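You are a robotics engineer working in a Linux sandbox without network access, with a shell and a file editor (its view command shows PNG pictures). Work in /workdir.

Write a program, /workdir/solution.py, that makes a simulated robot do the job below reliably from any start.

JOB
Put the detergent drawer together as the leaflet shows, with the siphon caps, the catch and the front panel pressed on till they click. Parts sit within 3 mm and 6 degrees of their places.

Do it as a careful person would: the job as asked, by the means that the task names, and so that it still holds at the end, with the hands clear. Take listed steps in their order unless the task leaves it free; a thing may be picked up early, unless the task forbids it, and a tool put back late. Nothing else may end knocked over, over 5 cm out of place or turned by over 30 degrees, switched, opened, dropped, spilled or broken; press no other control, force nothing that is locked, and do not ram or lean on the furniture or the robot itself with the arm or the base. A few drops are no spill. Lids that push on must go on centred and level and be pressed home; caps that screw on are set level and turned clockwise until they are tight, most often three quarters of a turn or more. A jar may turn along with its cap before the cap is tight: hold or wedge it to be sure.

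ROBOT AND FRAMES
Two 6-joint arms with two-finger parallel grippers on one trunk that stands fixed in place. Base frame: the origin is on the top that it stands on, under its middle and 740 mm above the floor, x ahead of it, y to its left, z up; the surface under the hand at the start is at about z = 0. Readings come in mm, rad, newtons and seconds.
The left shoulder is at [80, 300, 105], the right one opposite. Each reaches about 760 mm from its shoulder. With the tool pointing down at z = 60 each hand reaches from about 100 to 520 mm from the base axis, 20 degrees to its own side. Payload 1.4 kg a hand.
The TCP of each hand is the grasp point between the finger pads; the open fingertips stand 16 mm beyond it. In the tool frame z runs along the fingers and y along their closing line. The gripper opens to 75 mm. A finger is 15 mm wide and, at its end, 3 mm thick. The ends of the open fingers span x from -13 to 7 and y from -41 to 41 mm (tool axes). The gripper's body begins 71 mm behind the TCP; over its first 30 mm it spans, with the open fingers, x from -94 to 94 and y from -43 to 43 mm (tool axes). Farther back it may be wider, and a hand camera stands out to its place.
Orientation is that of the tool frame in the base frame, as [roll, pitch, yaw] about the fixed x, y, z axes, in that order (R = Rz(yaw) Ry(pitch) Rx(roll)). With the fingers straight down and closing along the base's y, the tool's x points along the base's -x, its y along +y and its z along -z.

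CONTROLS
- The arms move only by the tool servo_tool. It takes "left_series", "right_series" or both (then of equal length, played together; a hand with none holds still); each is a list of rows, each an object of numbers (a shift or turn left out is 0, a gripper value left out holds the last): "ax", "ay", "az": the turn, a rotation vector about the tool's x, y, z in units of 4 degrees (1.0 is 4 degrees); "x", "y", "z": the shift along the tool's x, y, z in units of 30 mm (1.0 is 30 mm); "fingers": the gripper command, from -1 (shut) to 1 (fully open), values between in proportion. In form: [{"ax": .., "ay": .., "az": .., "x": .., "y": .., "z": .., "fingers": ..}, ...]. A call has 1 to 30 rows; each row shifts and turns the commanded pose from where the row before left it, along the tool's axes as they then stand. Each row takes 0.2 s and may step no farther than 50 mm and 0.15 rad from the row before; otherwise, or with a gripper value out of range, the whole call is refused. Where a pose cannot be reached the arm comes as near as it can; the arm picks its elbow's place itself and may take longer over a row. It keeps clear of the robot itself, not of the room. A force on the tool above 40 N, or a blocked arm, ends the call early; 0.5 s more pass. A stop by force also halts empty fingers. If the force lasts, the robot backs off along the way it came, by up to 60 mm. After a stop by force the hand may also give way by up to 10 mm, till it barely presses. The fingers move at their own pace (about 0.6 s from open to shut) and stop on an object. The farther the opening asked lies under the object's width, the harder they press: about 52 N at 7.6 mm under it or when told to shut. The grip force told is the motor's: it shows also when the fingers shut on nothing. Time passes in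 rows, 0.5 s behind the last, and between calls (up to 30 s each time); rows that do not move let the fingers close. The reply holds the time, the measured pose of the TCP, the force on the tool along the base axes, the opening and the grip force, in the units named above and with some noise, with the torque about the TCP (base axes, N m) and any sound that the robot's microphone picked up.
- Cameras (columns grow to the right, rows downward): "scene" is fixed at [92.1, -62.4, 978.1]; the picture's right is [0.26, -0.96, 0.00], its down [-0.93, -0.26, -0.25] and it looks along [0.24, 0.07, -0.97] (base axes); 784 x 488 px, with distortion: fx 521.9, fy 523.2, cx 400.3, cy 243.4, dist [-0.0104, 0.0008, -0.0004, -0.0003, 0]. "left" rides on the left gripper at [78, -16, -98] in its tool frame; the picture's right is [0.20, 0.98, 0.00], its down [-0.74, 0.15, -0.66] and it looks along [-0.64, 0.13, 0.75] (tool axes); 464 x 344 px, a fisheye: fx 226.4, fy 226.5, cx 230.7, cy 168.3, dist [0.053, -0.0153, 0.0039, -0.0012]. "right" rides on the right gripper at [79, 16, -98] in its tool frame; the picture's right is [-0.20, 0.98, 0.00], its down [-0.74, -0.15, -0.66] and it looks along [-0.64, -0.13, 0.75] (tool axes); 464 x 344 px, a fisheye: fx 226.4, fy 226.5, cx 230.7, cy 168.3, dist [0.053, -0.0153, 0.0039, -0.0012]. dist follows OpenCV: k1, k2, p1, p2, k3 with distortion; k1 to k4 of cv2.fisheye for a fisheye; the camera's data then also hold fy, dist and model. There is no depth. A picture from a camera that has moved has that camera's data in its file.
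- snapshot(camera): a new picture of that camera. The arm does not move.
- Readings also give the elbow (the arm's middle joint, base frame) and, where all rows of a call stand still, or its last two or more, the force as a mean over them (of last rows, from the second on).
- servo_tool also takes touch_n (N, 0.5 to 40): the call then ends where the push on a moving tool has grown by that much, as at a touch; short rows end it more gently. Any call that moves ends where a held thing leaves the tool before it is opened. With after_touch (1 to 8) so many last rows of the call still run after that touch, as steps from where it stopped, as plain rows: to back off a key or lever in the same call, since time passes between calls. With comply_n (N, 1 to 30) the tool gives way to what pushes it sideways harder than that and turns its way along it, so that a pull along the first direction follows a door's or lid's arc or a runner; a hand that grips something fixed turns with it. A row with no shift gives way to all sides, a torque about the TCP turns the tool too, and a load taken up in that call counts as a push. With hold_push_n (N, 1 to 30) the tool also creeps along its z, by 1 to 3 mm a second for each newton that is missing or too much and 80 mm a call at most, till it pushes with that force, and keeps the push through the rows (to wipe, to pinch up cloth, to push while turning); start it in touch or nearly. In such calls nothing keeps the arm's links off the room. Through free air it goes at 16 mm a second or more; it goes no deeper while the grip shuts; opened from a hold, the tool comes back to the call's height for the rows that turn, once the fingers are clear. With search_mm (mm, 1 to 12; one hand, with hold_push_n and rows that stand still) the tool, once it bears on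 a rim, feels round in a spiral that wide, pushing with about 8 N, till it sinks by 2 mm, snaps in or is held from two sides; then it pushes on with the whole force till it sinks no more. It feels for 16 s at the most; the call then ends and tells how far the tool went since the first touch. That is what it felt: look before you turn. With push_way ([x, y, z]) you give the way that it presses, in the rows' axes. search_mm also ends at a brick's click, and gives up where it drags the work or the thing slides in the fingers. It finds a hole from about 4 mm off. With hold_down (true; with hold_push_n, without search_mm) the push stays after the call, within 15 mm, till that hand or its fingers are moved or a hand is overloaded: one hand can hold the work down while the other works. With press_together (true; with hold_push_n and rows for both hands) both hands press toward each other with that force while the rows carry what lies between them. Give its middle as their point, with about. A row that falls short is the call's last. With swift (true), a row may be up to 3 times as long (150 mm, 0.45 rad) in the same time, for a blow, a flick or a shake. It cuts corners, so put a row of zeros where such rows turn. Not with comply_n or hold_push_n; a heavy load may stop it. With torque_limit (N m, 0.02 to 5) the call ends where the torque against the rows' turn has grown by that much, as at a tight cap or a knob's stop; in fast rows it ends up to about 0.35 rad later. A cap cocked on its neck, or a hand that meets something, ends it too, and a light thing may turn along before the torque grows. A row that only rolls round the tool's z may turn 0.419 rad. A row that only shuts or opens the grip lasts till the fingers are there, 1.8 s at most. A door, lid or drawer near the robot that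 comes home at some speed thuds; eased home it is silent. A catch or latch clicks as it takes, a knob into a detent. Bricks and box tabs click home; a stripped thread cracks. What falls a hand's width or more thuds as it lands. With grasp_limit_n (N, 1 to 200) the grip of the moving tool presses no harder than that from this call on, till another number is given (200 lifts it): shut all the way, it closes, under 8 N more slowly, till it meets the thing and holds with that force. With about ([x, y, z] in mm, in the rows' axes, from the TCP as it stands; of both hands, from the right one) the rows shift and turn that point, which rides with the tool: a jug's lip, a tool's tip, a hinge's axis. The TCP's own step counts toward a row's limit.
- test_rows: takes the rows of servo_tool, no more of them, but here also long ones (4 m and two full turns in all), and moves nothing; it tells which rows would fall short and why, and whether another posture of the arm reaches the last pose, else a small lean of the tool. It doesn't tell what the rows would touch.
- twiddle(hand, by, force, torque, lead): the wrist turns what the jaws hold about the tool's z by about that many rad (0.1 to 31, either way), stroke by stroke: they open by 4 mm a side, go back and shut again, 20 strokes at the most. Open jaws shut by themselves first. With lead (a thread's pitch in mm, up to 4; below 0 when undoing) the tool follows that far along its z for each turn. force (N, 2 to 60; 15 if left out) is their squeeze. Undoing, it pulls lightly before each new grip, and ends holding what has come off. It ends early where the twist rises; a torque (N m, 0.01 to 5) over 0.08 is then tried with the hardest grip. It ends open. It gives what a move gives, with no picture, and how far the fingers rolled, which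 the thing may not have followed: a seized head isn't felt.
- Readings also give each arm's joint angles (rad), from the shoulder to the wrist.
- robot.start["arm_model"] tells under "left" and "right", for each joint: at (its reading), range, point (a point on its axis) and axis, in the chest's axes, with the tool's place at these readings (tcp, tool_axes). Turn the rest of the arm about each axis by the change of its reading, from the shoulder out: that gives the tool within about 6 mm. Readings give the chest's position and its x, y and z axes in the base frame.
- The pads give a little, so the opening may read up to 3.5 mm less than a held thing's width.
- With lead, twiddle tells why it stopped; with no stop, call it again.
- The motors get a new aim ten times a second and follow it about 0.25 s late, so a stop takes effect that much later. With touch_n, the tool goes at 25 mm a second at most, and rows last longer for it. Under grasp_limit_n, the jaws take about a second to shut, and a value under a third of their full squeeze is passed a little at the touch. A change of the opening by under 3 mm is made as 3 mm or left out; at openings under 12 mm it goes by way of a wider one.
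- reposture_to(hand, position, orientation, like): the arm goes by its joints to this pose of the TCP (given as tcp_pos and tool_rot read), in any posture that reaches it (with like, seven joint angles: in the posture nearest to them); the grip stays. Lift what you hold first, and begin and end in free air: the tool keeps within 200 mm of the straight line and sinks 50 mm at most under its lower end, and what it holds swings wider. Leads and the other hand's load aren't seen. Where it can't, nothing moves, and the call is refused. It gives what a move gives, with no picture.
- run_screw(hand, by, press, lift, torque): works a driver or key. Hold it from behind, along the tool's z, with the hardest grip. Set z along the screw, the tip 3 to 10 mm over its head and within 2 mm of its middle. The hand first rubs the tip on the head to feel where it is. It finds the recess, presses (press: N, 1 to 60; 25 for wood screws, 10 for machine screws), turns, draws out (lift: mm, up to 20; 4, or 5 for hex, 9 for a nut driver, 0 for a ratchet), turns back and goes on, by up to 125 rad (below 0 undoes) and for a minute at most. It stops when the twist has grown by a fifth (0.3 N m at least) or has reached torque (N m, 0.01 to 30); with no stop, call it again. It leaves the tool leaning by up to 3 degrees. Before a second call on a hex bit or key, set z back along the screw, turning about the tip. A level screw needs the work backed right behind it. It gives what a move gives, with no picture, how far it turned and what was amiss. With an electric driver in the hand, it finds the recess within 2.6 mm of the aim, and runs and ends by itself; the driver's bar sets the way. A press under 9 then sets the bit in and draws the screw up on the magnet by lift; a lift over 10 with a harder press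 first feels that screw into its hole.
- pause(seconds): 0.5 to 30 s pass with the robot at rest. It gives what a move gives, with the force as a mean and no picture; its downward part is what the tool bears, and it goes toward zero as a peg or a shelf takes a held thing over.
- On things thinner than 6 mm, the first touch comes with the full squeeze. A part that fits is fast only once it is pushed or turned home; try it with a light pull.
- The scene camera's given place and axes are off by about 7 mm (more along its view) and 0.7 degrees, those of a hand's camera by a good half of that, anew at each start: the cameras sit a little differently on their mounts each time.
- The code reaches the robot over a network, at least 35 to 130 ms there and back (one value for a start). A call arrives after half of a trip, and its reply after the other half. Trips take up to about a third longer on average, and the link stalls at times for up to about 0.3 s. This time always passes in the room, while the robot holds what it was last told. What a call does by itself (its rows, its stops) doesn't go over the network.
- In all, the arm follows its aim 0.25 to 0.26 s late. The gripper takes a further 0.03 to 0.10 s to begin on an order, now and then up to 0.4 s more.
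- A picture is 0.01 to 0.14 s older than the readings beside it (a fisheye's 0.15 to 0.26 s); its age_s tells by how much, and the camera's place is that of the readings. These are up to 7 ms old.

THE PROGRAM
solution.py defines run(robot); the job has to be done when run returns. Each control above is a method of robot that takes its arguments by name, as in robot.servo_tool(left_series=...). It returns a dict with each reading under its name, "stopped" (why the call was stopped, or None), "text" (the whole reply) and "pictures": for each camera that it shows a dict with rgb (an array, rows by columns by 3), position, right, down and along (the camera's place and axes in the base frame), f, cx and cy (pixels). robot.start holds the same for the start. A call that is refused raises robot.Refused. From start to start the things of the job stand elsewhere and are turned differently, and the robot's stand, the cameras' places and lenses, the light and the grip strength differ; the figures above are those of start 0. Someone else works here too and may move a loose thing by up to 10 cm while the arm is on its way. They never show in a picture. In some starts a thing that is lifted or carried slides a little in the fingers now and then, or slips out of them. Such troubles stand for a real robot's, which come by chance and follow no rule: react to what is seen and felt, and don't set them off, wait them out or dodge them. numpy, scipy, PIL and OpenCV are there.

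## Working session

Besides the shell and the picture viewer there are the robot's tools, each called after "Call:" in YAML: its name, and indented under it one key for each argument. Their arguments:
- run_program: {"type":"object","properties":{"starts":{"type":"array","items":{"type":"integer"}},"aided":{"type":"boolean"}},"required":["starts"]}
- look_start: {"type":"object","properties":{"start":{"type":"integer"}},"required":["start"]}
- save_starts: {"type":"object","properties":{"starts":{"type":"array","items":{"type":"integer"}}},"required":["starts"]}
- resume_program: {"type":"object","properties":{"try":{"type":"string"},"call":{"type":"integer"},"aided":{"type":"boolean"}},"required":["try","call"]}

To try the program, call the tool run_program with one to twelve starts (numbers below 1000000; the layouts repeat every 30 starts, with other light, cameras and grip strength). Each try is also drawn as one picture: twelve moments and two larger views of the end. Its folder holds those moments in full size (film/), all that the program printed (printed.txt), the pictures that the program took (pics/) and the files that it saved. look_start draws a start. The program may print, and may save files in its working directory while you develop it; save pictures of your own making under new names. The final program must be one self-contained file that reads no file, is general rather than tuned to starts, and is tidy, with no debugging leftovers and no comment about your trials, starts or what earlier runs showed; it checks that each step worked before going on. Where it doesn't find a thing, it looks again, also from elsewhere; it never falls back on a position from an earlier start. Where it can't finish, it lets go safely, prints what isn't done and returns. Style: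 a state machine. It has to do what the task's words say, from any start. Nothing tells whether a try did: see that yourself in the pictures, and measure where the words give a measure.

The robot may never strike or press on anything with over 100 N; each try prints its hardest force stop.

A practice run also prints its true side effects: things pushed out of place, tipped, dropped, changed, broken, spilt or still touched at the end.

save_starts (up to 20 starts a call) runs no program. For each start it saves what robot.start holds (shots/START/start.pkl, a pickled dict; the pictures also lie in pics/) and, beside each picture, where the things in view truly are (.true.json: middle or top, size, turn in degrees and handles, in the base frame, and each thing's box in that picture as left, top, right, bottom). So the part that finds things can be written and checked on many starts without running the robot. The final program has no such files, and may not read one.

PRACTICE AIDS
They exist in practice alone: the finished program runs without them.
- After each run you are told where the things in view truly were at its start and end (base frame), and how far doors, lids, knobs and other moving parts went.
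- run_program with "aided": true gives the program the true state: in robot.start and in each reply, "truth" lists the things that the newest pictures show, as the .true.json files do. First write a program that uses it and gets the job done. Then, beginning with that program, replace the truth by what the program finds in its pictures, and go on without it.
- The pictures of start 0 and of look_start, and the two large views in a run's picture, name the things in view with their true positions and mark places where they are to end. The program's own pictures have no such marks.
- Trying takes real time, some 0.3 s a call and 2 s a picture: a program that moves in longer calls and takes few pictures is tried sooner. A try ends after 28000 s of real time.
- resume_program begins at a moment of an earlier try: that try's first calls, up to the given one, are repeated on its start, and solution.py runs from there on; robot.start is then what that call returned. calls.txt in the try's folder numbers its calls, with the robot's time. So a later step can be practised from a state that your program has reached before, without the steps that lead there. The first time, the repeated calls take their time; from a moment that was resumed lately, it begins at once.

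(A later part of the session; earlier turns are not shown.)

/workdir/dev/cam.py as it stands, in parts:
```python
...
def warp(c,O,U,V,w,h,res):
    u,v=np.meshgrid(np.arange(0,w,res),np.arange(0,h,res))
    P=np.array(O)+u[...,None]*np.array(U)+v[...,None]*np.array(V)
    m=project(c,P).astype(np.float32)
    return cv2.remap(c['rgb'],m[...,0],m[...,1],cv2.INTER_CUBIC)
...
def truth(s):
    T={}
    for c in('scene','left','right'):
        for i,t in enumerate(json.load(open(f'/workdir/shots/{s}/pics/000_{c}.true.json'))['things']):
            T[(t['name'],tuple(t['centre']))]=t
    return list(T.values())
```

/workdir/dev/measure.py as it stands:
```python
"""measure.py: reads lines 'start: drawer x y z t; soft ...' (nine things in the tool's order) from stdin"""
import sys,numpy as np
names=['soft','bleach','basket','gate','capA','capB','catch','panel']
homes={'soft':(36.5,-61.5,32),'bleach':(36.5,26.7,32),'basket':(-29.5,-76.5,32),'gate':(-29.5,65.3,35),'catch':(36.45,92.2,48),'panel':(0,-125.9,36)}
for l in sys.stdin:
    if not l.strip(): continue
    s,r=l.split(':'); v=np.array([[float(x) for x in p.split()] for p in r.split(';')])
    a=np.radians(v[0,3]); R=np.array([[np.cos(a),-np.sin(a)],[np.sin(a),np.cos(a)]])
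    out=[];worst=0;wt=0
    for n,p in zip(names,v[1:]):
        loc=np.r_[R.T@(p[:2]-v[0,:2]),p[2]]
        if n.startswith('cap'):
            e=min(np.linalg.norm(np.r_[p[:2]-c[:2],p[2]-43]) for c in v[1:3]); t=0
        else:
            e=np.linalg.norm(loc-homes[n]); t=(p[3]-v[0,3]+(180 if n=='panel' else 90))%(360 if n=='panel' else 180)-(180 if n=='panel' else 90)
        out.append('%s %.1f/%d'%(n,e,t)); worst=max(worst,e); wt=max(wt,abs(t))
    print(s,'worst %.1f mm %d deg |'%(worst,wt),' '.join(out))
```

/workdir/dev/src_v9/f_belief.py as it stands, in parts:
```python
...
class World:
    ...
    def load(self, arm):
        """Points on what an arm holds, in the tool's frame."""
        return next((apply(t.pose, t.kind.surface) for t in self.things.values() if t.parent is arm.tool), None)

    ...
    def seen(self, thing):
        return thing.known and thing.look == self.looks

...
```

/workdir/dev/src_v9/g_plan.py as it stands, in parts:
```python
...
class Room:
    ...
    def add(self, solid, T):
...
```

View /workdir/view/a.png

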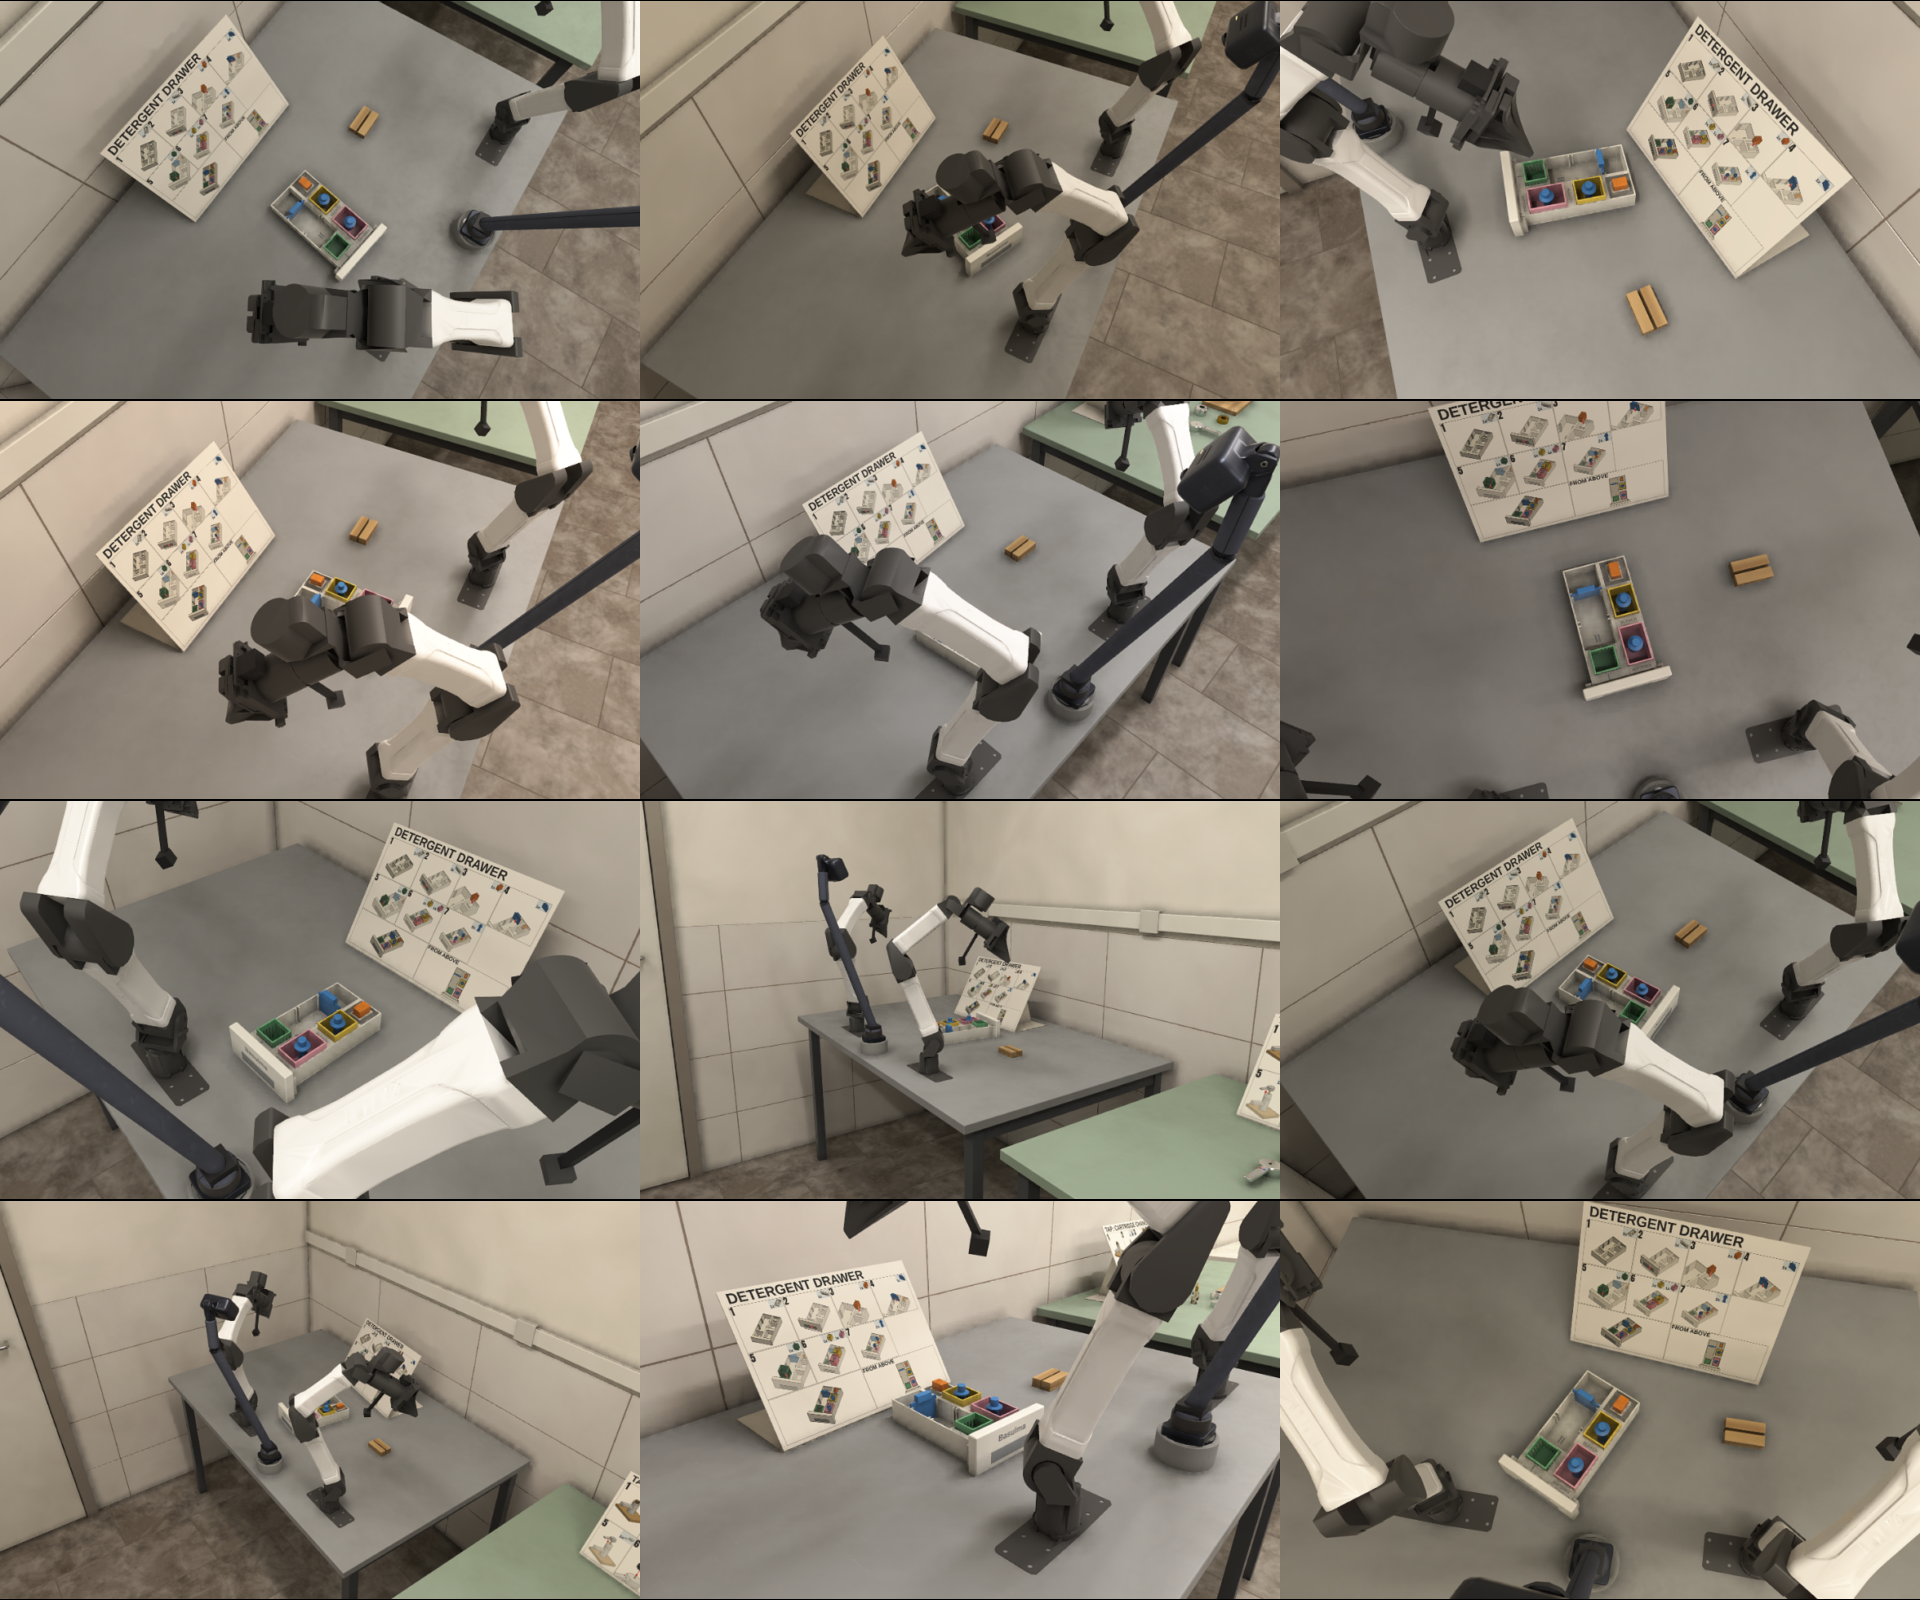

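```bash
cd /workdir; cat dev/cam.py | head -60; ls runs | head -40 | paste -sd' '; cat shots/0/pics/000_scene.true.json | cut -c1-1500; ls runs/030_start221/pics | head -5; cat runs/030_start221/pics/$(ls runs/030_start221/pics | grep json | sed -n 8p)
```

```text
import numpy as np, cv2, pickle, json
from scipy.spatial.transform import Rotation as Rot
def project(c,P):
    P=np.asarray(P,float); R=np.array([c['right'],c['down'],c['along']]); X=(P-np.array(c['position']))@R.T
    d=c['dist']
    if c['model']=='fisheye':
        r=np.hypot(X[...,0],X[...,1])+1e-9; t=np.arctan2(r,X[...,2]); td=t*(1+d[0]*t**2+d[1]*t**4+d[2]*t**6+d[3]*t**8)
        x,y=X[...,0]/r*td,X[...,1]/r*td
    else:
        a,b=X[...,0]/X[...,2],X[...,1]/X[...,2]; r2=a*a+b*b; k=1+d[0]*r2+d[1]*r2*r2+d[4]*r2**3
        x=a*k+2*d[2]*a*b+d[3]*(r2+2*a*a); y=b*k+d[2]*(r2+2*b*b)+2*d[3]*a*b
    return np.stack([c['f']*x+c['cx'],c['fy']*y+c['cy']],-1)
def warp(c,O,U,V,w,h,res):
    u,v=np.meshgrid(np.arange(0,w,res),np.arange(0,h,res))
    P=np.array(O)+u[...,None]*np.array(U)+v[...,None]*np.array(V)
    m=project(c,P).astype(np.float32)
    return cv2.remap(c['rgb'],m[...,0],m[...,1],cv2.INTER_CUBIC)
def start(s): return pickle.load(open(f'/workdir/shots/{s}/start.pkl','rb'))
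def truth(s):
    T={}
    for c in('scene','left','right'):
        for i,t in enumerate(json.load(open(f'/workdir/shots/{s}/pics/000_{c}.true.json'))['things']):
            T[(t['name'],tuple(t['centre']))]=t
    return list(T.values())
002_start1 004_start17 005_start17 006_start25 007_start27 008_start1 009_start30 009_start37 009_start38 009_start43 010_start30 010_start60 011_start30 011_start60 012_start0 012_start1 012_start23 013_start0 014_start0 015_start0 016_start100 016_start101 016_start102 016_start103 016_start104 016_start105 016_start106 016_start107 016_start108 016_start109 016_start110 016_start111 017_start120 017_start121 017_start122 017_start123 017_start124 017_start125 017_start126 017_start127
{"time_s": 0.0, "things": [{"name": "detergent drawer", "centre": [278.0, 41.0, 23.0], "size": [144.0, 240.0, 46.0], "yaw": -73.0, "tilt": 0, "foot_top_z": [0.0, 46.0], "box": [326, 204, 408, 338]}, {"name": "softener cup", "centre": [57.0, -114.0, 28.0], "size": [50.0, 76.0, 56.0], "yaw": -145.0, "tilt": 0, "foot_top_z": [0.0, 56.0], "box": [391, 392, 444, 437]}, {"name": "bleach cup", "centre": [472.0, -24.0, 28.0], "size": [50.0, 60.0, 56.0], "yaw": -19.0, "tilt": 0, "foot_top_z": [0.0, 56.0], "box": [406, 159, 448, 206]}, {"name": "tablet basket", "centre": [310.0, 374.0, 28.0], "size": [50.0, 46.0, 56.0], "yaw": 64.0, "tilt": 0, "foot_top_z": [0.0, 56.0], "box": [179, 187, 225, 229]}, {"name": "liquid gate", "centre": [348.0, -260.0, 37.0], "size": [64.0, 12.0, 62.0], "yaw": -90.0, "tilt": 3, "foot_top_z": [6.0, 68.0], "box": [515, 267, 554, 282]}, {"name": "siphon cap", "centre": [241.0, -213.0, 34.0], "size": [30.0, 30.0, 67.0], "yaw": -108.0, "tilt": 0, "foot_top_z": [0.0, 67.0], "box": [487, 316, 507, 333]}, {"name": "siphon cap", "centre": [347.0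, -171.0, 14.0], "size": [30.0, 30.0, 67.0], "yaw": -56.0, "tilt": 86, "foot_top_z": [-3.0, 31.0], "box": [467, 255, 504, 276]}, {"name": "release catch", "centre": [316.0, -101.0, 14.0], "size": [20.0, 30.0, 28.0], "yaw": -91.0, "tilt": 0, "foot_top_z": [0.0, 28.0], "box": [438, 262, 453, 282]}, {"name": "drawer front panel", "centre": [234.0, 243.0, 15.0], "size": [170.0, 29.0, 72.0], "yaw": 159.0, "tilt": 90, "foot_top_z"
000_left.json
000_left.png
000_right.json
000_right.png
000_scene.json
{"position": [224.6, -11.1, 370.0], "right": [0.7839, 0.4708, 0.4047], "down": [0.3229, -0.8659, 0.382], "along": [0.5303, -0.1688, -0.8308], "f": 226.4, "cx": 230.7, "cy": 168.3, "fy": 226.5, "dist": [0.053, -0.0153, 0.0039, -0.0012], "model": "fisheye", "age_s": 0.166}
```

```bash
cd /workdir/dev; cat > leaf2.py <<'E'
from cam import *
import glob,os
rows=[]
for d in sorted(glob.glob('/workdir/runs/0[23]*_start*')):
    s=int(d.split('start')[1])%30
    T=[t for t in truth(s) if 'leaflet' in t['name']]
    if not T: continue
    t=T[0]; R=Rot.from_euler('z',t['yaw'],degrees=True).as_matrix(); c=np.array(t['centre'])*[1,1,0]
    a=np.radians(28); V=R@np.array([0,-np.sin(a),-np.cos(a)]); O=c+R@np.array([-220,-96,0])-V*310
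    P=O+R[:,0]*320+V*260; n=np.cross(V,R[:,0])
    for j in glob.glob(d+'/pics/*t.json'):
        cam=json.load(open(j))
        if 'position' not in cam: continue
        r=np.array(cam['position'])-P; dist=np.linalg.norm(r); cos=abs(r@n)/dist
        if -r@np.array(cam['along'])/dist>0.8: rows.append((cos/dist,j,cam,O,R,V,s))
rows.sort(key=lambda r:-r[0]); ims=[]; seen=set()
for sc,j,cam,O,R,V,s in rows:
    if s in seen: continue
    seen.add(s); cam['rgb']=cv2.imread(j[:-4]+'png')
    im=warp(cam,O+R[:,0]*200+V*190,R[:,0],V,220,130,0.45)
    cv2.putText(im,str(s),(5,30),0,1,(0,0,255),2); ims.append(im); print(j,round(1/sc))
    if len(ims)==12: break
cv2.imwrite('/workdir/view/a.png',np.vstack([np.hstack(ims[i:i+3]) for i in range(0,12,3)]))
E
python3 leaf2.py
```

```text
/workdir/runs/022_start167/pics/446_right.json 199
/workdir/runs/023_start175/pics/491_right.json 212
/workdir/runs/029_start210/pics/245_right.json 213
/workdir/runs/028_start196/pics/219_left.json 214
/workdir/runs/030_start217/pics/363_right.json 221
/workdir/runs/029_start212/pics/326_left.json 224
/workdir/runs/029_start214/pics/132_right.json 232
/workdir/runs/022_start156/pics/316_left.json 240
/workdir/runs/027_start181/pics/391_right.json 243
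/workdir/runs/023_start178/pics/445_left.json 243
/workdir/runs/028_start203/pics/092_right.json 246
/workdir/runs/029_start209/pics/420_right.json 247
```

View /workdir/view/a.png

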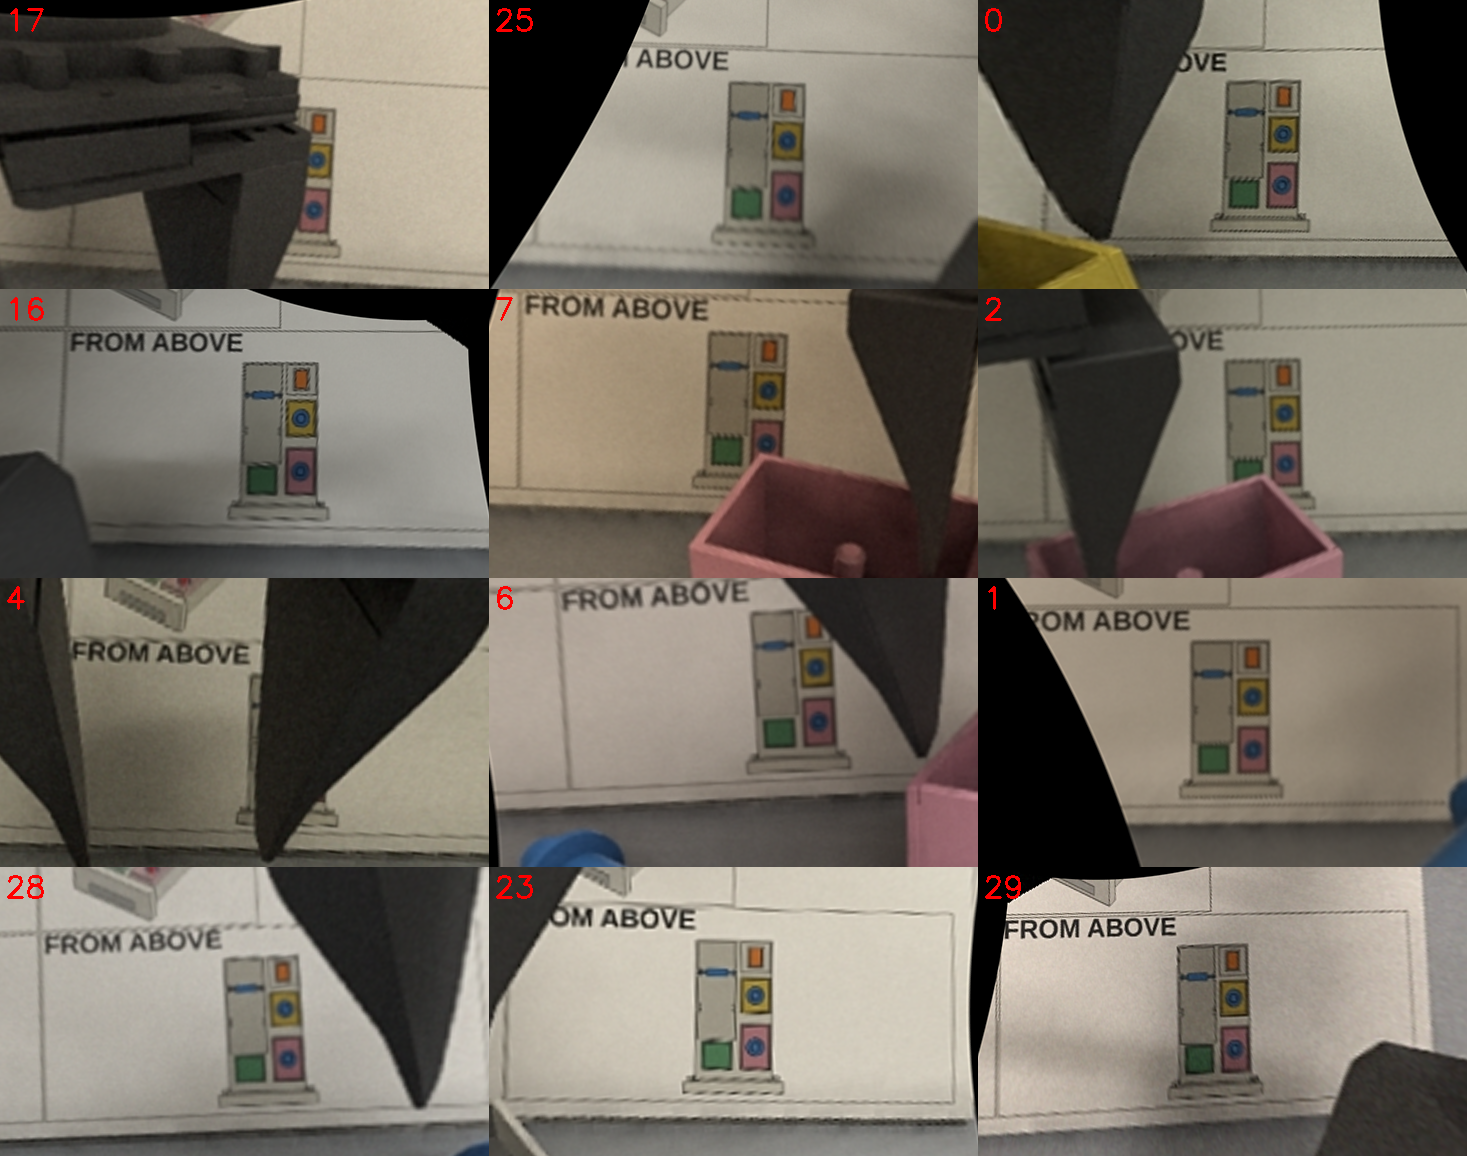

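```bash
cd /workdir/dev; cat > catchend.py <<'E'
"""catchend.py batch 'start x y; ...': crops of the seated catch from late hand pictures"""
from cam import *
import glob,sys
ims=[]
for item in sys.argv[2].split(';'):
    s,x,y=map(int,item.split()); d=glob.glob('/workdir/runs/%s_start%d'%(sys.argv[1],s))[0]
    js=sorted(glob.glob(d+'/pics/*t.json')); rows=[]; P=np.array([x,y,61.])
    for j in js[int(len(js)*0.55):]:
        cam=json.load(open(j)); r=np.array(cam['position'])-P; dist=np.linalg.norm(r)
        if -r@np.array(cam['along'])/dist>0.75 and dist<260: rows.append((r[2]/dist**2,j,cam))
    rows.sort(key=lambda r:-r[0]); got=[]
    for _,j,cam in rows[:40]:
        cam['rgb']=cv2.imread(j[:-4]+'png'); im=warp(cam,P+[40,40,0],[0,-1,0],[-1,0,0],80,80,0.5)
        b,g,r=im.astype(float).transpose(2,0,1); m=(r>1.35*g)&(g>1.35*b)&(r>60)
        if m.sum()>1500:
            cy,cx=np.argwhere(m).mean(0); im=warp(cam,P+[40-cy*.5+25,40-cx*.5+25,0],[0,-1,0],[-1,0,0],50,50,0.3125)
            got.append((cv2.Laplacian(cv2.GaussianBlur(im[50:110,50:110,2],(0,0),2).astype(np.float32),-1).std()*(m.sum()>2000),im))
    got=[g[1] for g in got[:6:3]]; got+=[np.zeros((160,160,3),np.uint8)]*(2-len(got))
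    im=np.hstack(got); cv2.putText(im,str(s),(2,18),0,.6,(0,0,255),2); ims.append(im)
ims+=[ims[0]*0]*(-len(ims)%4)
cv2.imwrite('/workdir/view/a.png',np.vstack([np.hstack(ims[i:i+4]) for i in range(0,len(ims),4)]))
E
python3 catchend.py 030 '216 426 141;217 405 57;218 451 -358;219 415 -65;220 362 10;221 457 -27;222 410 139;223 282 23;224 496 -16;225 407 110;226 446 151;227 305 -5'
```

```text
(no output)
```

View /workdir/view/a.png

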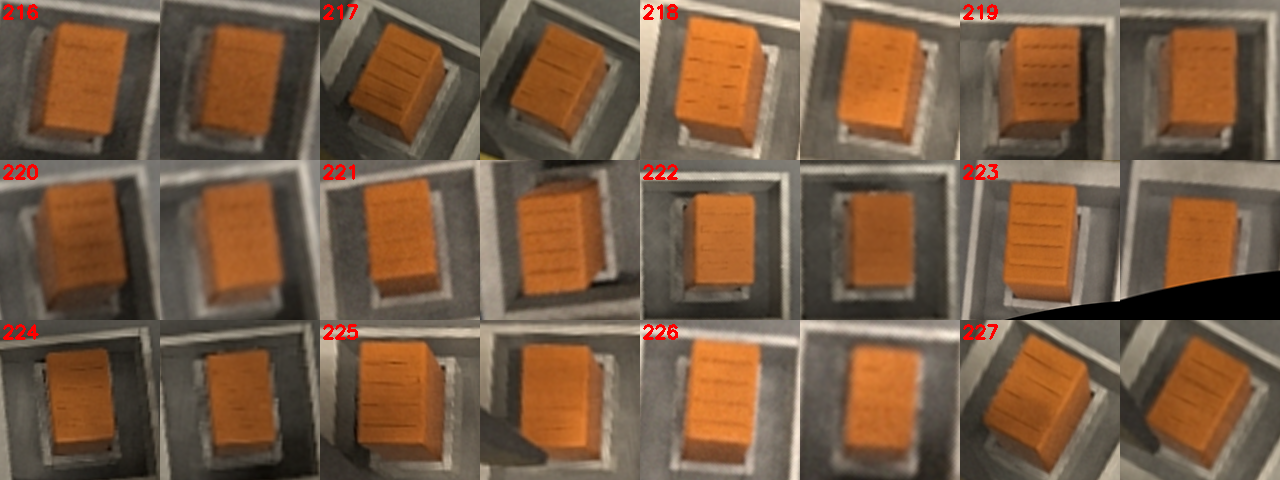

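Call:
run_program:
  starts: [228,229,230,231,232,233,234,235,236,237,238,239]
  aided: false

```text
start 228: the program ran to its end; ended at 585 s after 327 calls; force stops 0; side effects: none; picture: runs/031_start228/film.png
truly, at the start (base frame, mm): detergent drawer middle [357.0, -29.0, 23.0], turned 85.0 degrees; softener cup middle [259.0, -187.0, 28.0], turned 93.0 degrees; bleach cup middle [397.0, 202.0, 28.0], turned -66.0 degrees; tablet basket middle [428.0, 321.0, 28.0], turned 84.0 degrees; liquid gate middle [398.0, -310.0, 37.0], turned -90.0 degrees; siphon cap middle [203.0, -297.0, 34.0], turned -90.0 degrees; siphon cap middle [339.0, -173.0, 34.0], turned -107.0 degrees; release catch middle [414.0, -139.0, 14.0], turned -103.0 degrees; drawer front panel middle [200.0, 181.0, 15.0], turned 110.0 degrees; detergent drawer leaflet middle [714.0, 128.0, 133.0], turned -90.0 degrees
truly, at the end (base frame, mm): detergent drawer middle [350.0, -25.0, 23.0], turned 87.0 degrees; softener cup middle [413.0, 8.0, 32.0], turned 87.0 degrees; bleach cup middle [326.0, 13.0, 32.0], turned -94.0 degrees; tablet basket middle [425.0, -59.0, 32.0], turned 86.0 degrees; liquid gate middle [284.0, -50.0, 35.0], turned 86.0 degrees; siphon cap middle [413.0, 8.0, 43.0], turned 160.0 degrees; siphon cap middle [326.0, 13.0, 43.0], turned -45.0 degrees; release catch middle [260.0, 17.0, 48.0], turned -94.0 degrees; drawer front panel middle [475.0, -33.0, 36.0], turned 86.0 degrees

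start 229: the program ran to its end; ended at 639 s after 336 calls; force stops 0; side effects: none; picture: runs/031_start229/film.png
truly, at the start (base frame, mm): detergent drawer middle [361.0, 28.0, 23.0], turned -101.0 degrees; softener cup middle [221.0, -270.0, 28.0], turned -147.0 degrees; bleach cup middle [524.0, 202.0, 28.0], turned -137.0 degrees; tablet basket middle [372.0, 207.0, 28.0], turned -60.0 degrees; liquid gate middle [398.0, -310.0, 37.0], turned -90.0 degrees; siphon cap middle [162.0, -173.0, 34.0], turned -97.0 degrees; siphon cap middle [463.0, -230.0, 14.0], turned 94.0 degrees; release catch middle [333.0, -152.0, 14.0], turned -123.0 degrees; drawer front panel middle [219.0, 224.0, 36.0], turned -77.0 degrees; detergent drawer leaflet middle [702.0, 2.0, 133.0], turned -91.0 degrees
truly, at the end (base frame, mm): detergent drawer middle [367.0, 25.0, 23.0], turned -101.0 degrees; softener cup middle [301.0, 2.0, 32.0], turned 79.0 degrees; bleach cup middle [386.0, -15.0, 32.0], turned 79.0 degrees; tablet basket middle [298.0, 69.0, 32.0], turned -102.0 degrees; liquid gate middle [438.0, 41.0, 35.0], turned 79.0 degrees; siphon cap middle [301.0, 2.0, 43.0], turned -73.0 degrees; siphon cap middle [386.0, -15.0, 43.0], turned 69.0 degrees; release catch middle [450.0, -29.0, 48.0], turned -101.0 degrees; drawer front panel middle [244.0, 50.0, 36.0], turned -101.0 degrees
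halted: left arm: stopped in row 8 (left hand): the held thing left the tool; the commanded pose is now the measured one

start 230: the program ran to its end; ended at 683 s after 377 calls; force stops 0; side effects: none; picture: runs/031_start230/film.png
truly, at the start (base frame, mm): detergent drawer middle [328.0, 93.0, 23.0], turned -66.0 degrees; softener cup middle [579.0, -204.0, 28.0], turned 14.0 degrees; bleach cup middle [523.0, 253.0, 28.0], turned 37.0 degrees; tablet basket middle [411.0, 438.0, 28.0], turned 103.0 degrees; liquid gate middle [398.0, -210.0, 37.0], turned -90.0 degrees; siphon cap middle [295.0, -172.0, 34.0], turned -119.0 degrees; siphon cap middle [343.0, -74.0, 34.0], turned -85.0 degrees; release catch middle [508.0, -14.0, 10.0], turned -152.0 degrees; drawer front panel middle [346.0, 279.0, 15.0], turned 3.0 degrees; detergent drawer leaflet middle [695.0, 182.0, 133.0], turned -96.0 degrees
truly, at the end (base frame, mm): detergent drawer middle [334.0, 93.0, 23.0], turned -64.0 degrees; softener cup middle [295.0, 34.0, 32.0], turned 116.0 degrees; bleach cup middle [374.0, 73.0, 32.0], turned -64.0 degrees; tablet basket middle [252.0, 86.0, 32.0], turned 116.0 degrees; liquid gate middle [380.0, 148.0, 35.0], turned -64.0 degrees; siphon cap middle [295.0, 34.0, 43.0], turned -103.0 degrees; siphon cap middle [374.0, 73.0, 43.0], turned -82.0 degrees; release catch middle [433.0, 100.0, 48.0], turned -65.0 degrees; drawer front panel middle [221.0, 38.0, 36.0], turned -64.0 degrees

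start 231: the program ran to its end; ended at 691 s after 392 calls; force stops 0; side effects: none; picture: runs/031_start231/film.png
truly, at the start (base frame, mm): detergent drawer middle [326.0, -11.0, 23.0], turned -94.0 degrees; softener cup middle [183.0, -337.0, 28.0], turned 96.0 degrees; bleach cup middle [552.0, -164.0, 28.0], turned -77.0 degrees; tablet basket middle [511.0, 28.0, 28.0], turned -163.0 degrees; liquid gate middle [398.0, -310.0, 37.0], turned -90.0 degrees; siphon cap middle [302.0, -204.0, 14.0], turned 86.0 degrees; siphon cap middle [462.0, -214.0, 34.0], turned -64.0 degrees; release catch middle [355.0, -129.0, 10.0], turned -147.0 degrees; drawer front panel middle [276.0, 206.0, 15.0], turned -90.0 degrees; detergent drawer leaflet middle [710.0, 9.0, 133.0], turned -88.0 degrees
truly, at the end (base frame, mm): detergent drawer middle [331.0, -5.0, 23.0], turned -94.0 degrees; softener cup middle [267.0, -36.0, 32.0], turned -94.0 degrees; bleach cup middle [356.0, -43.0, 32.0], turned -94.0 degrees; tablet basket middle [257.0, 30.0, 32.0], turned -93.0 degrees; liquid gate middle [399.0, 20.0, 35.0], turned 86.0 degrees; siphon cap middle [356.0, -43.0, 43.0], turned -48.0 degrees; siphon cap middle [267.0, -36.0, 43.0], turned -33.0 degrees; release catch middle [421.0, -47.0, 48.0], turned -93.0 degrees; drawer front panel middle [206.0, 4.0, 36.0], turned -94.0 degrees

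start 232: the program ran to its end; ended at 774 s after 411 calls; force stops 0; side effects: none; picture: runs/031_start232/film.png
truly, at the start (base frame, mm): detergent drawer middle [298.0, 53.0, 23.0], turned -116.0 degrees; softener cup middle [218.0, -147.0, 28.0], turned -1.0 degrees; bleach cup middle [273.0, 287.0, 28.0], turned -96.0 degrees; tablet basket middle [291.0, 452.0, 28.0], turned -161.0 degrees; liquid gate middle [398.0, -260.0, 37.0], turned -90.0 degrees; siphon cap middle [326.0, -212.0, 14.0], turned -49.0 degrees; siphon cap middle [438.0, -152.0, 34.0], turned -86.0 degrees; release catch middle [303.0, -134.0, 10.0], turned 40.0 degrees; drawer front panel middle [369.0, 271.0, 36.0], turned -107.0 degrees; detergent drawer leaflet middle [605.0, 75.0, 133.0], turned -95.0 degrees
truly, at the end (base frame, mm): detergent drawer middle [300.0, 50.0, 23.0], turned -116.0 degrees; softener cup middle [229.0, 44.0, 32.0], turned 63.0 degrees; bleach cup middle [309.0, 6.0, 32.0], turned 64.0 degrees; tablet basket middle [245.0, 110.0, 32.0], turned -117.0 degrees; liquid gate middle [372.0, 47.0, 35.0], turned -116.0 degrees; siphon cap middle [229.0, 44.0, 43.0], turned -40.0 degrees; siphon cap middle [309.0, 6.0, 43.0], turned 171.0 degrees; release catch middle [367.0, -24.0, 48.0], turned 64.0 degrees; drawer front panel middle [188.0, 106.0, 36.0], turned -116.0 degrees

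start 233: the program ran to its end; ended at 635 s after 351 calls; force stops 0; side effects: none; picture: runs/031_start233/film.png
truly, at the start (base frame, mm): detergent drawer middle [347.0, 10.0, 23.0], turned -62.0 degrees; softener cup middle [547.0, -257.0, 28.0], turned 106.0 degrees; bleach cup middle [459.0, 240.0, 28.0], turned -151.0 degrees; tablet basket middle [109.0, 165.0, 28.0], turned 156.0 degrees; liquid gate middle [398.0, -310.0, 37.0], turned -90.0 degrees; siphon cap middle [231.0, -171.0, 14.0], turned 35.0 degrees; siphon cap middle [462.0, -230.0, 34.0], turned -90.0 degrees; release catch middle [470.0, -145.0, 14.0], turned -63.0 degrees; drawer front panel middle [313.0, 256.0, 36.0], turned -85.0 degrees; detergent drawer leaflet middle [633.0, 20.0, 133.0], turned -95.0 degrees
truly, at the end (base frame, mm): detergent drawer middle [347.0, 13.0, 23.0], turned -60.0 degrees; softener cup middle [312.0, -48.0, 32.0], turned -60.0 degrees; bleach cup middle [388.0, -5.0, 32.0], turned 120.0 degrees; tablet basket middle [266.0, 2.0, 32.0], turned 119.0 degrees; liquid gate middle [389.0, 72.0, 35.0], turned -60.0 degrees; siphon cap middle [388.0, -5.0, 43.0], turned -88.0 degrees; siphon cap middle [312.0, -48.0, 43.0], turned -57.0 degrees; release catch middle [445.0, 27.0, 48.0], turned -60.0 degrees; drawer front panel middle [238.0, -49.0, 36.0], turned -60.0 degrees
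halted: right arm: it fell short

start 234: the program ran to its end; ended at 595 s after 332 calls; force stops 0; side effects: none; picture: runs/031_start234/film.png
truly, at the start (base frame, mm): detergent drawer middle [308.0, -7.0, 23.0], turned -85.0 degrees; softener cup middle [192.0, -214.0, 28.0], turned 11.0 degrees; bleach cup middle [542.0, 180.0, 28.0], turned -18.0 degrees; tablet basket middle [398.0, 329.0, 28.0], turned -175.0 degrees; liquid gate middle [398.0, -310.0, 37.0], turned -90.0 degrees; siphon cap middle [255.0, -332.0, 14.0], turned -150.0 degrees; siphon cap middle [495.0, -163.0, 34.0], turned -90.0 degrees; release catch middle [265.0, -165.0, 14.0], turned -77.0 degrees; drawer front panel middle [365.0, 193.0, 15.0], turned -170.0 degrees; detergent drawer leaflet middle [704.0, -52.0, 133.0], turned -89.0 degrees
truly, at the end (base frame, mm): detergent drawer middle [314.0, -10.0, 23.0], turned -84.0 degrees; softener cup middle [256.0, -52.0, 32.0], turned -84.0 degrees; bleach cup middle [344.0, -44.0, 32.0], turned -84.0 degrees; tablet basket middle [235.0, 12.0, 32.0], turned -84.0 degrees; liquid gate middle [376.0, 27.0, 35.0], turned -84.0 degrees; siphon cap middle [344.0, -44.0, 43.0], turned -56.0 degrees; siphon cap middle [256.0, -52.0, 43.0], turned -64.0 degrees; release catch middle [409.0, -36.0, 48.0], turned -84.0 degrees; drawer front panel middle [189.0, -23.0, 36.0], turned -84.0 degrees

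start 235: the program ran to its end; ended at 824 s after 424 calls; force stops 0; side effects: none; picture: runs/031_start235/film.png
truly, at the start (base frame, mm): detergent drawer middle [352.0, -15.0, 23.0], turned -90.0 degrees; softener cup middle [182.0, -195.0, 28.0], turned -122.0 degrees; bleach cup middle [401.0, 247.0, 28.0], turned 40.0 degrees; tablet basket middle [490.0, 123.0, 28.0], turned -66.0 degrees; liquid gate middle [398.0, -310.0, 37.0], turned -90.0 degrees; siphon cap middle [290.0, -192.0, 34.0], turned -69.0 degrees; siphon cap middle [534.0, -119.0, 34.0], turned -86.0 degrees; release catch middle [423.0, -145.0, 10.0], turned -116.0 degrees; drawer front panel middle [230.0, 155.0, 15.0], turned -31.0 degrees; detergent drawer leaflet middle [686.0, -7.0, 133.0], turned -90.0 degrees
truly, at the end (base frame, mm): detergent drawer middle [357.0, -27.0, 23.0], turned -92.0 degrees; softener cup middle [295.0, -62.0, 32.0], turned -92.0 degrees; bleach cup middle [383.0, -64.0, 32.0], turned 88.0 degrees; tablet basket middle [282.0, 4.0, 32.0], turned -92.0 degrees; liquid gate middle [423.0, 1.0, 35.0], turned 88.0 degrees; siphon cap middle [295.0, -62.0, 43.0], turned -39.0 degrees; siphon cap middle [383.0, -64.0, 43.0], turned -66.0 degrees; release catch middle [448.0, -66.0, 48.0], turned -91.0 degrees; drawer front panel middle [232.0, -24.0, 36.0], turned -92.0 degrees

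start 236: the program ran to its end; ended at 712 s after 413 calls; force stops 0; side effects: none; picture: runs/031_start236/film.png
truly, at the start (base frame, mm): detergent drawer middle [247.0, 81.0, 23.0], turned -89.0 degrees; softener cup middle [254.0, -50.0, 28.0], turned 120.0 degrees; bleach cup middle [243.0, 465.0, 28.0], turned -148.0 degrees; tablet basket middle [482.0, 272.0, 28.0], turned 149.0 degrees; liquid gate middle [348.0, -210.0, 37.0], turned -90.0 degrees; siphon cap middle [255.0, -168.0, 14.0], turned -37.0 degrees; siphon cap middle [482.0, -18.0, 14.0], turned 69.0 degrees; release catch middle [352.0, -74.0, 14.0], turned -103.0 degrees; drawer front panel middle [335.0, 287.0, 15.0], turned 32.0 degrees; detergent drawer leaflet middle [642.0, 179.0, 133.0], turned -93.0 degrees
truly, at the end (base frame, mm): detergent drawer middle [250.0, 86.0, 23.0], turned -89.0 degrees; softener cup middle [188.0, 49.0, 32.0], turned -89.0 degrees; bleach cup middle [276.0, 51.0, 32.0], turned 91.0 degrees; tablet basket middle [173.0, 114.0, 32.0], turned 91.0 degrees; liquid gate middle [314.0, 117.0, 35.0], turned -89.0 degrees; siphon cap middle [188.0, 49.0, 43.0], turned -77.0 degrees; siphon cap middle [276.0, 51.0, 43.0], turned 76.0 degrees; release catch middle [342.0, 51.0, 48.0], turned -88.0 degrees; drawer front panel middle [124.0, 84.0, 36.0], turned -89.0 degrees

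start 237: the program ran to its end; ended at 891 s after 472 calls; force stops 0; side effects: none; picture: runs/031_start237/film.png
truly, at the start (base frame, mm): detergent drawer middle [360.0, 0.0, 23.0], turned -90.0 degrees; softener cup middle [182.0, -138.0, 28.0], turned -100.0 degrees; bleach cup middle [463.0, 207.0, 28.0], turned 106.0 degrees; tablet basket middle [564.0, 325.0, 28.0], turned -90.0 degrees; liquid gate middle [398.0, -310.0, 37.0], turned -90.0 degrees; siphon cap middle [276.0, -193.0, 34.0], turned -100.0 degrees; siphon cap middle [360.0, -235.0, 14.0], turned -174.0 degrees; release catch middle [371.0, -125.0, 10.0], turned -90.0 degrees; drawer front panel middle [286.0, 171.0, 15.0], turned -14.0 degrees; detergent drawer leaflet middle [617.0, -96.0, 133.0], turned -93.0 degrees
truly, at the end (base frame, mm): detergent drawer middle [368.0, -3.0, 23.0], turned -91.0 degrees; softener cup middle [306.0, -38.0, 32.0], turned -91.0 degrees; bleach cup middle [394.0, -40.0, 32.0], turned 89.0 degrees; tablet basket middle [293.0, 28.0, 32.0], turned -91.0 degrees; liquid gate middle [434.0, 25.0, 35.0], turned -91.0 degrees; siphon cap middle [306.0, -38.0, 43.0], turned -81.0 degrees; siphon cap middle [394.0, -40.0, 43.0], turned 120.0 degrees; release catch middle [459.0, -41.0, 48.0], turned -91.0 degrees; drawer front panel middle [243.0, 0.0, 36.0], turned -91.0 degrees
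halted: left arm: stopped in row 7 (left hand): the held thing left the tool; the commanded pose is now the measured one

start 238: the program ran to its end; ended at 818 s after 422 calls; force stops 0; side effects: none; picture: runs/031_start238/film.png
truly, at the start (base frame, mm): detergent drawer middle [369.0, 101.0, 23.0], turned -89.0 degrees; softener cup middle [204.0, -209.0, 28.0], turned 126.0 degrees; bleach cup middle [490.0, -39.0, 28.0], turned -122.0 degrees; tablet basket middle [350.0, 423.0, 28.0], turned 80.0 degrees; liquid gate middle [398.0, -210.0, 37.0], turned -90.0 degrees; siphon cap middle [323.0, -72.0, 34.0], turned -114.0 degrees; siphon cap middle [527.0, -138.0, 14.0], turned -88.0 degrees; release catch middle [402.0, -66.0, 14.0], turned -74.0 degrees; drawer front panel middle [225.0, 272.0, 15.0], turned -1.0 degrees; detergent drawer leaflet middle [709.0, 30.0, 133.0], turned -89.0 degrees
truly, at the end (base frame, mm): detergent drawer middle [378.0, 99.0, 23.0], turned -89.0 degrees; softener cup middle [318.0, 60.0, 32.0], turned -89.0 degrees; bleach cup middle [405.0, 63.0, 32.0], turned -89.0 degrees; tablet basket middle [300.0, 126.0, 32.0], turned -89.0 degrees; liquid gate middle [442.0, 130.0, 35.0], turned -89.0 degrees; siphon cap middle [318.0, 60.0, 43.0], turned -107.0 degrees; siphon cap middle [405.0, 63.0, 43.0], turned 96.0 degrees; release catch middle [470.0, 65.0, 48.0], turned -89.0 degrees; drawer front panel middle [252.0, 96.0, 36.0], turned -89.0 degrees

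start 239: the program ran to its end; ended at 965 s after 532 calls; force stops 0; side effects: none; picture: runs/031_start239/film.png
truly, at the start (base frame, mm): detergent drawer middle [353.0, -11.0, 23.0], turned -88.0 degrees; softener cup middle [164.0, -338.0, 28.0], turned 90.0 degrees; bleach cup middle [253.0, 266.0, 28.0], turned -123.0 degrees; tablet basket middle [363.0, 248.0, 28.0], turned -125.0 degrees; liquid gate middle [398.0, -310.0, 37.0], turned -90.0 degrees; siphon cap middle [198.0, -240.0, 34.0], turned -114.0 degrees; siphon cap middle [464.0, -161.0, 34.0], turned -65.0 degrees; release catch middle [372.0, -180.0, 14.0], turned -73.0 degrees; drawer front panel middle [269.0, 121.0, 15.0], turned 4.0 degrees; detergent drawer leaflet middle [619.0, -76.0, 133.0], turned -84.0 degrees
truly, at the end (base frame, mm): detergent drawer middle [357.0, -4.0, 23.0], turned -86.0 degrees; softener cup middle [298.0, -43.0, 32.0], turned -86.0 degrees; bleach cup middle [385.0, -39.0, 32.0], turned 94.0 degrees; tablet basket middle [279.0, 21.0, 32.0], turned 94.0 degrees; liquid gate middle [420.0, 30.0, 35.0], turned 94.0 degrees; siphon cap middle [298.0, -43.0, 43.0], turned 52.0 degrees; siphon cap middle [385.0, -39.0, 43.0], turned 178.0 degrees; release catch middle [451.0, -34.0, 48.0], turned 93.0 degrees; drawer front panel middle [232.0, -12.0, 36.0], turned -86.0 degrees
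halted: left arm: stopped in row 7 (left hand): the held thing left the tool; the commanded pose is now the measured one
halted: left arm: stopped in row 13 (left hand): the held thing left the tool; the commanded pose is now the measured one
halted: left arm: stopped in row 18 (left hand): the held thing left the tool; the commanded pose is now the measured one
halted: left arm: stopped in row 7 (left hand): the held thing left the tool; the commanded pose is now the measured one
```

```bash
cd /workdir; python3 dev/measure.py <<'E' | cut -c1-30
228: 350 -25 23 87; 413 8 32 87; 326 13 32 -94; 425 -59 32 86; 284 -50 35 86; 413 8 43 0; 326 13 43 0; 260 17 48 -94; 475 -33 36 86
229: 367 25 23 -101; 301 2 32 79; 386 -15 32 79; 298 69 32 -102; 438 41 35 79; 301 2 43 0; 386 -15 43 0; 450 -29 48 -101; 244 50 36 -101
230: 334 93 23 -64; 295 34 32 116; 374 73 32 -64; 252 86 32 116; 380 148 35 -64; 295 34 43 0; 374 73 43 0; 433 100 48 -65; 221 38 36 -64
231: 331 -5 23 -94; 267 -36 32 -94; 356 -43 32 -94; 257 30 32 -93; 399 20 35 86; 356 -43 43 0; 267 -36 43 0; 421 -47 48 -93; 206 4 36 -94
232: 300 50 23 -116; 229 44 32 63; 309 6 32 64; 245 110 32 -117; 372 47 35 -116; 229 44 43 0; 309 6 43 0; 367 -24 48 64; 188 106 36 -116
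233: 347 13 23 -60; 312 -48 32 -60; 388 -5 32 120; 266 2 32 119; 389 72 35 -60; 388 -5 43 0; 312 -48 43 0; 445 27 48 -60; 238 -49 36 -60
234: 314 -10 23 -84; 256 -52 32 -84; 344 -44 32 -84; 235 12 32 -84; 376 27 35 -84; 344 -44 43 0; 256 -52 43 0; 409 -36 48 -84; 189 -23 36 -84
235: 357 -27 23 -92; 295 -62 32 -92; 383 -64 32 88; 282 4 32 -92; 423 1 35 88; 295 -62 43 0; 383 -64 43 0; 448 -66 48 -91; 232 -24 36 -92
236: 250 86 23 -89; 188 49 32 -89; 276 51 32 91; 173 114 32 91; 314 117 35 -89; 188 49 43 0; 276 51 43 0; 342 51 48 -88; 124 84 36 -89
237: 368 -3 23 -91; 306 -38 32 -91; 394 -40 32 89; 293 28 32 -91; 434 25 35 -91; 306 -38 43 0; 394 -40 43 0; 459 -41 48 -91; 243 0 36 -91
238: 378 99 23 -89; 318 60 32 -89; 405 63 32 -89; 300 126 32 -89; 442 130 35 -89; 318 60 43 0; 405 63 43 0; 470 65 48 -89; 252 96 36 -89
239: 357 -4 23 -86; 298 -43 32 -86; 385 -39 32 94; 279 21 32 94; 420 30 35 94; 298 -43 43 0; 385 -39 43 0; 451 -34 48 93; 232 -12 36 -86
E
for d in runs/031_*; do echo "$d: $(cat $d/printed.txt | tr '\n' '|' | cut -c1-100)"; done; grep -v "s servo_tool$\|s snapshot$" runs/031_start2{29,33,37,39}/calls.txt | cut -c1-200
```

```text
228 worst 1.6 mm 1 deg | soft 
229 worst 1.7 mm 1 deg | soft 
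230 worst 1.1 mm 1 deg | soft 
231 worst 1.1 mm 1 deg | soft 
232 worst 1.4 mm 1 deg | soft 
233 worst 1.7 mm 1 deg | soft 
234 worst 1.0 mm 0 deg | soft 
235 worst 1.6 mm 1 deg | soft 
236 worst 1.7 mm 1 deg | soft 
237 worst 1.2 mm 0 deg | soft 
238 worst 1.7 mm 0 deg | soft 
239 worst 1.7 mm 1 deg | soft 
runs/031_start228: 
runs/031_start229: halted: left arm: stopped in row 8 (left hand): the held thing left the tool; the commanded pose is 
runs/031_start230: 
runs/031_start231: 
runs/031_start232: 
runs/031_start233: halted: right arm: it fell short|
runs/031_start234: 
runs/031_start235: 
runs/031_start236: 
runs/031_start237: halted: left arm: stopped in row 7 (left hand): the held thing left the tool; the commanded pose is 
runs/031_start238: 
runs/031_start239: halted: left arm: stopped in row 7 (left hand): the held thing left the tool; the commanded pose is 
runs/031_start233/calls.txt:136 250.9 s reposture_to
```

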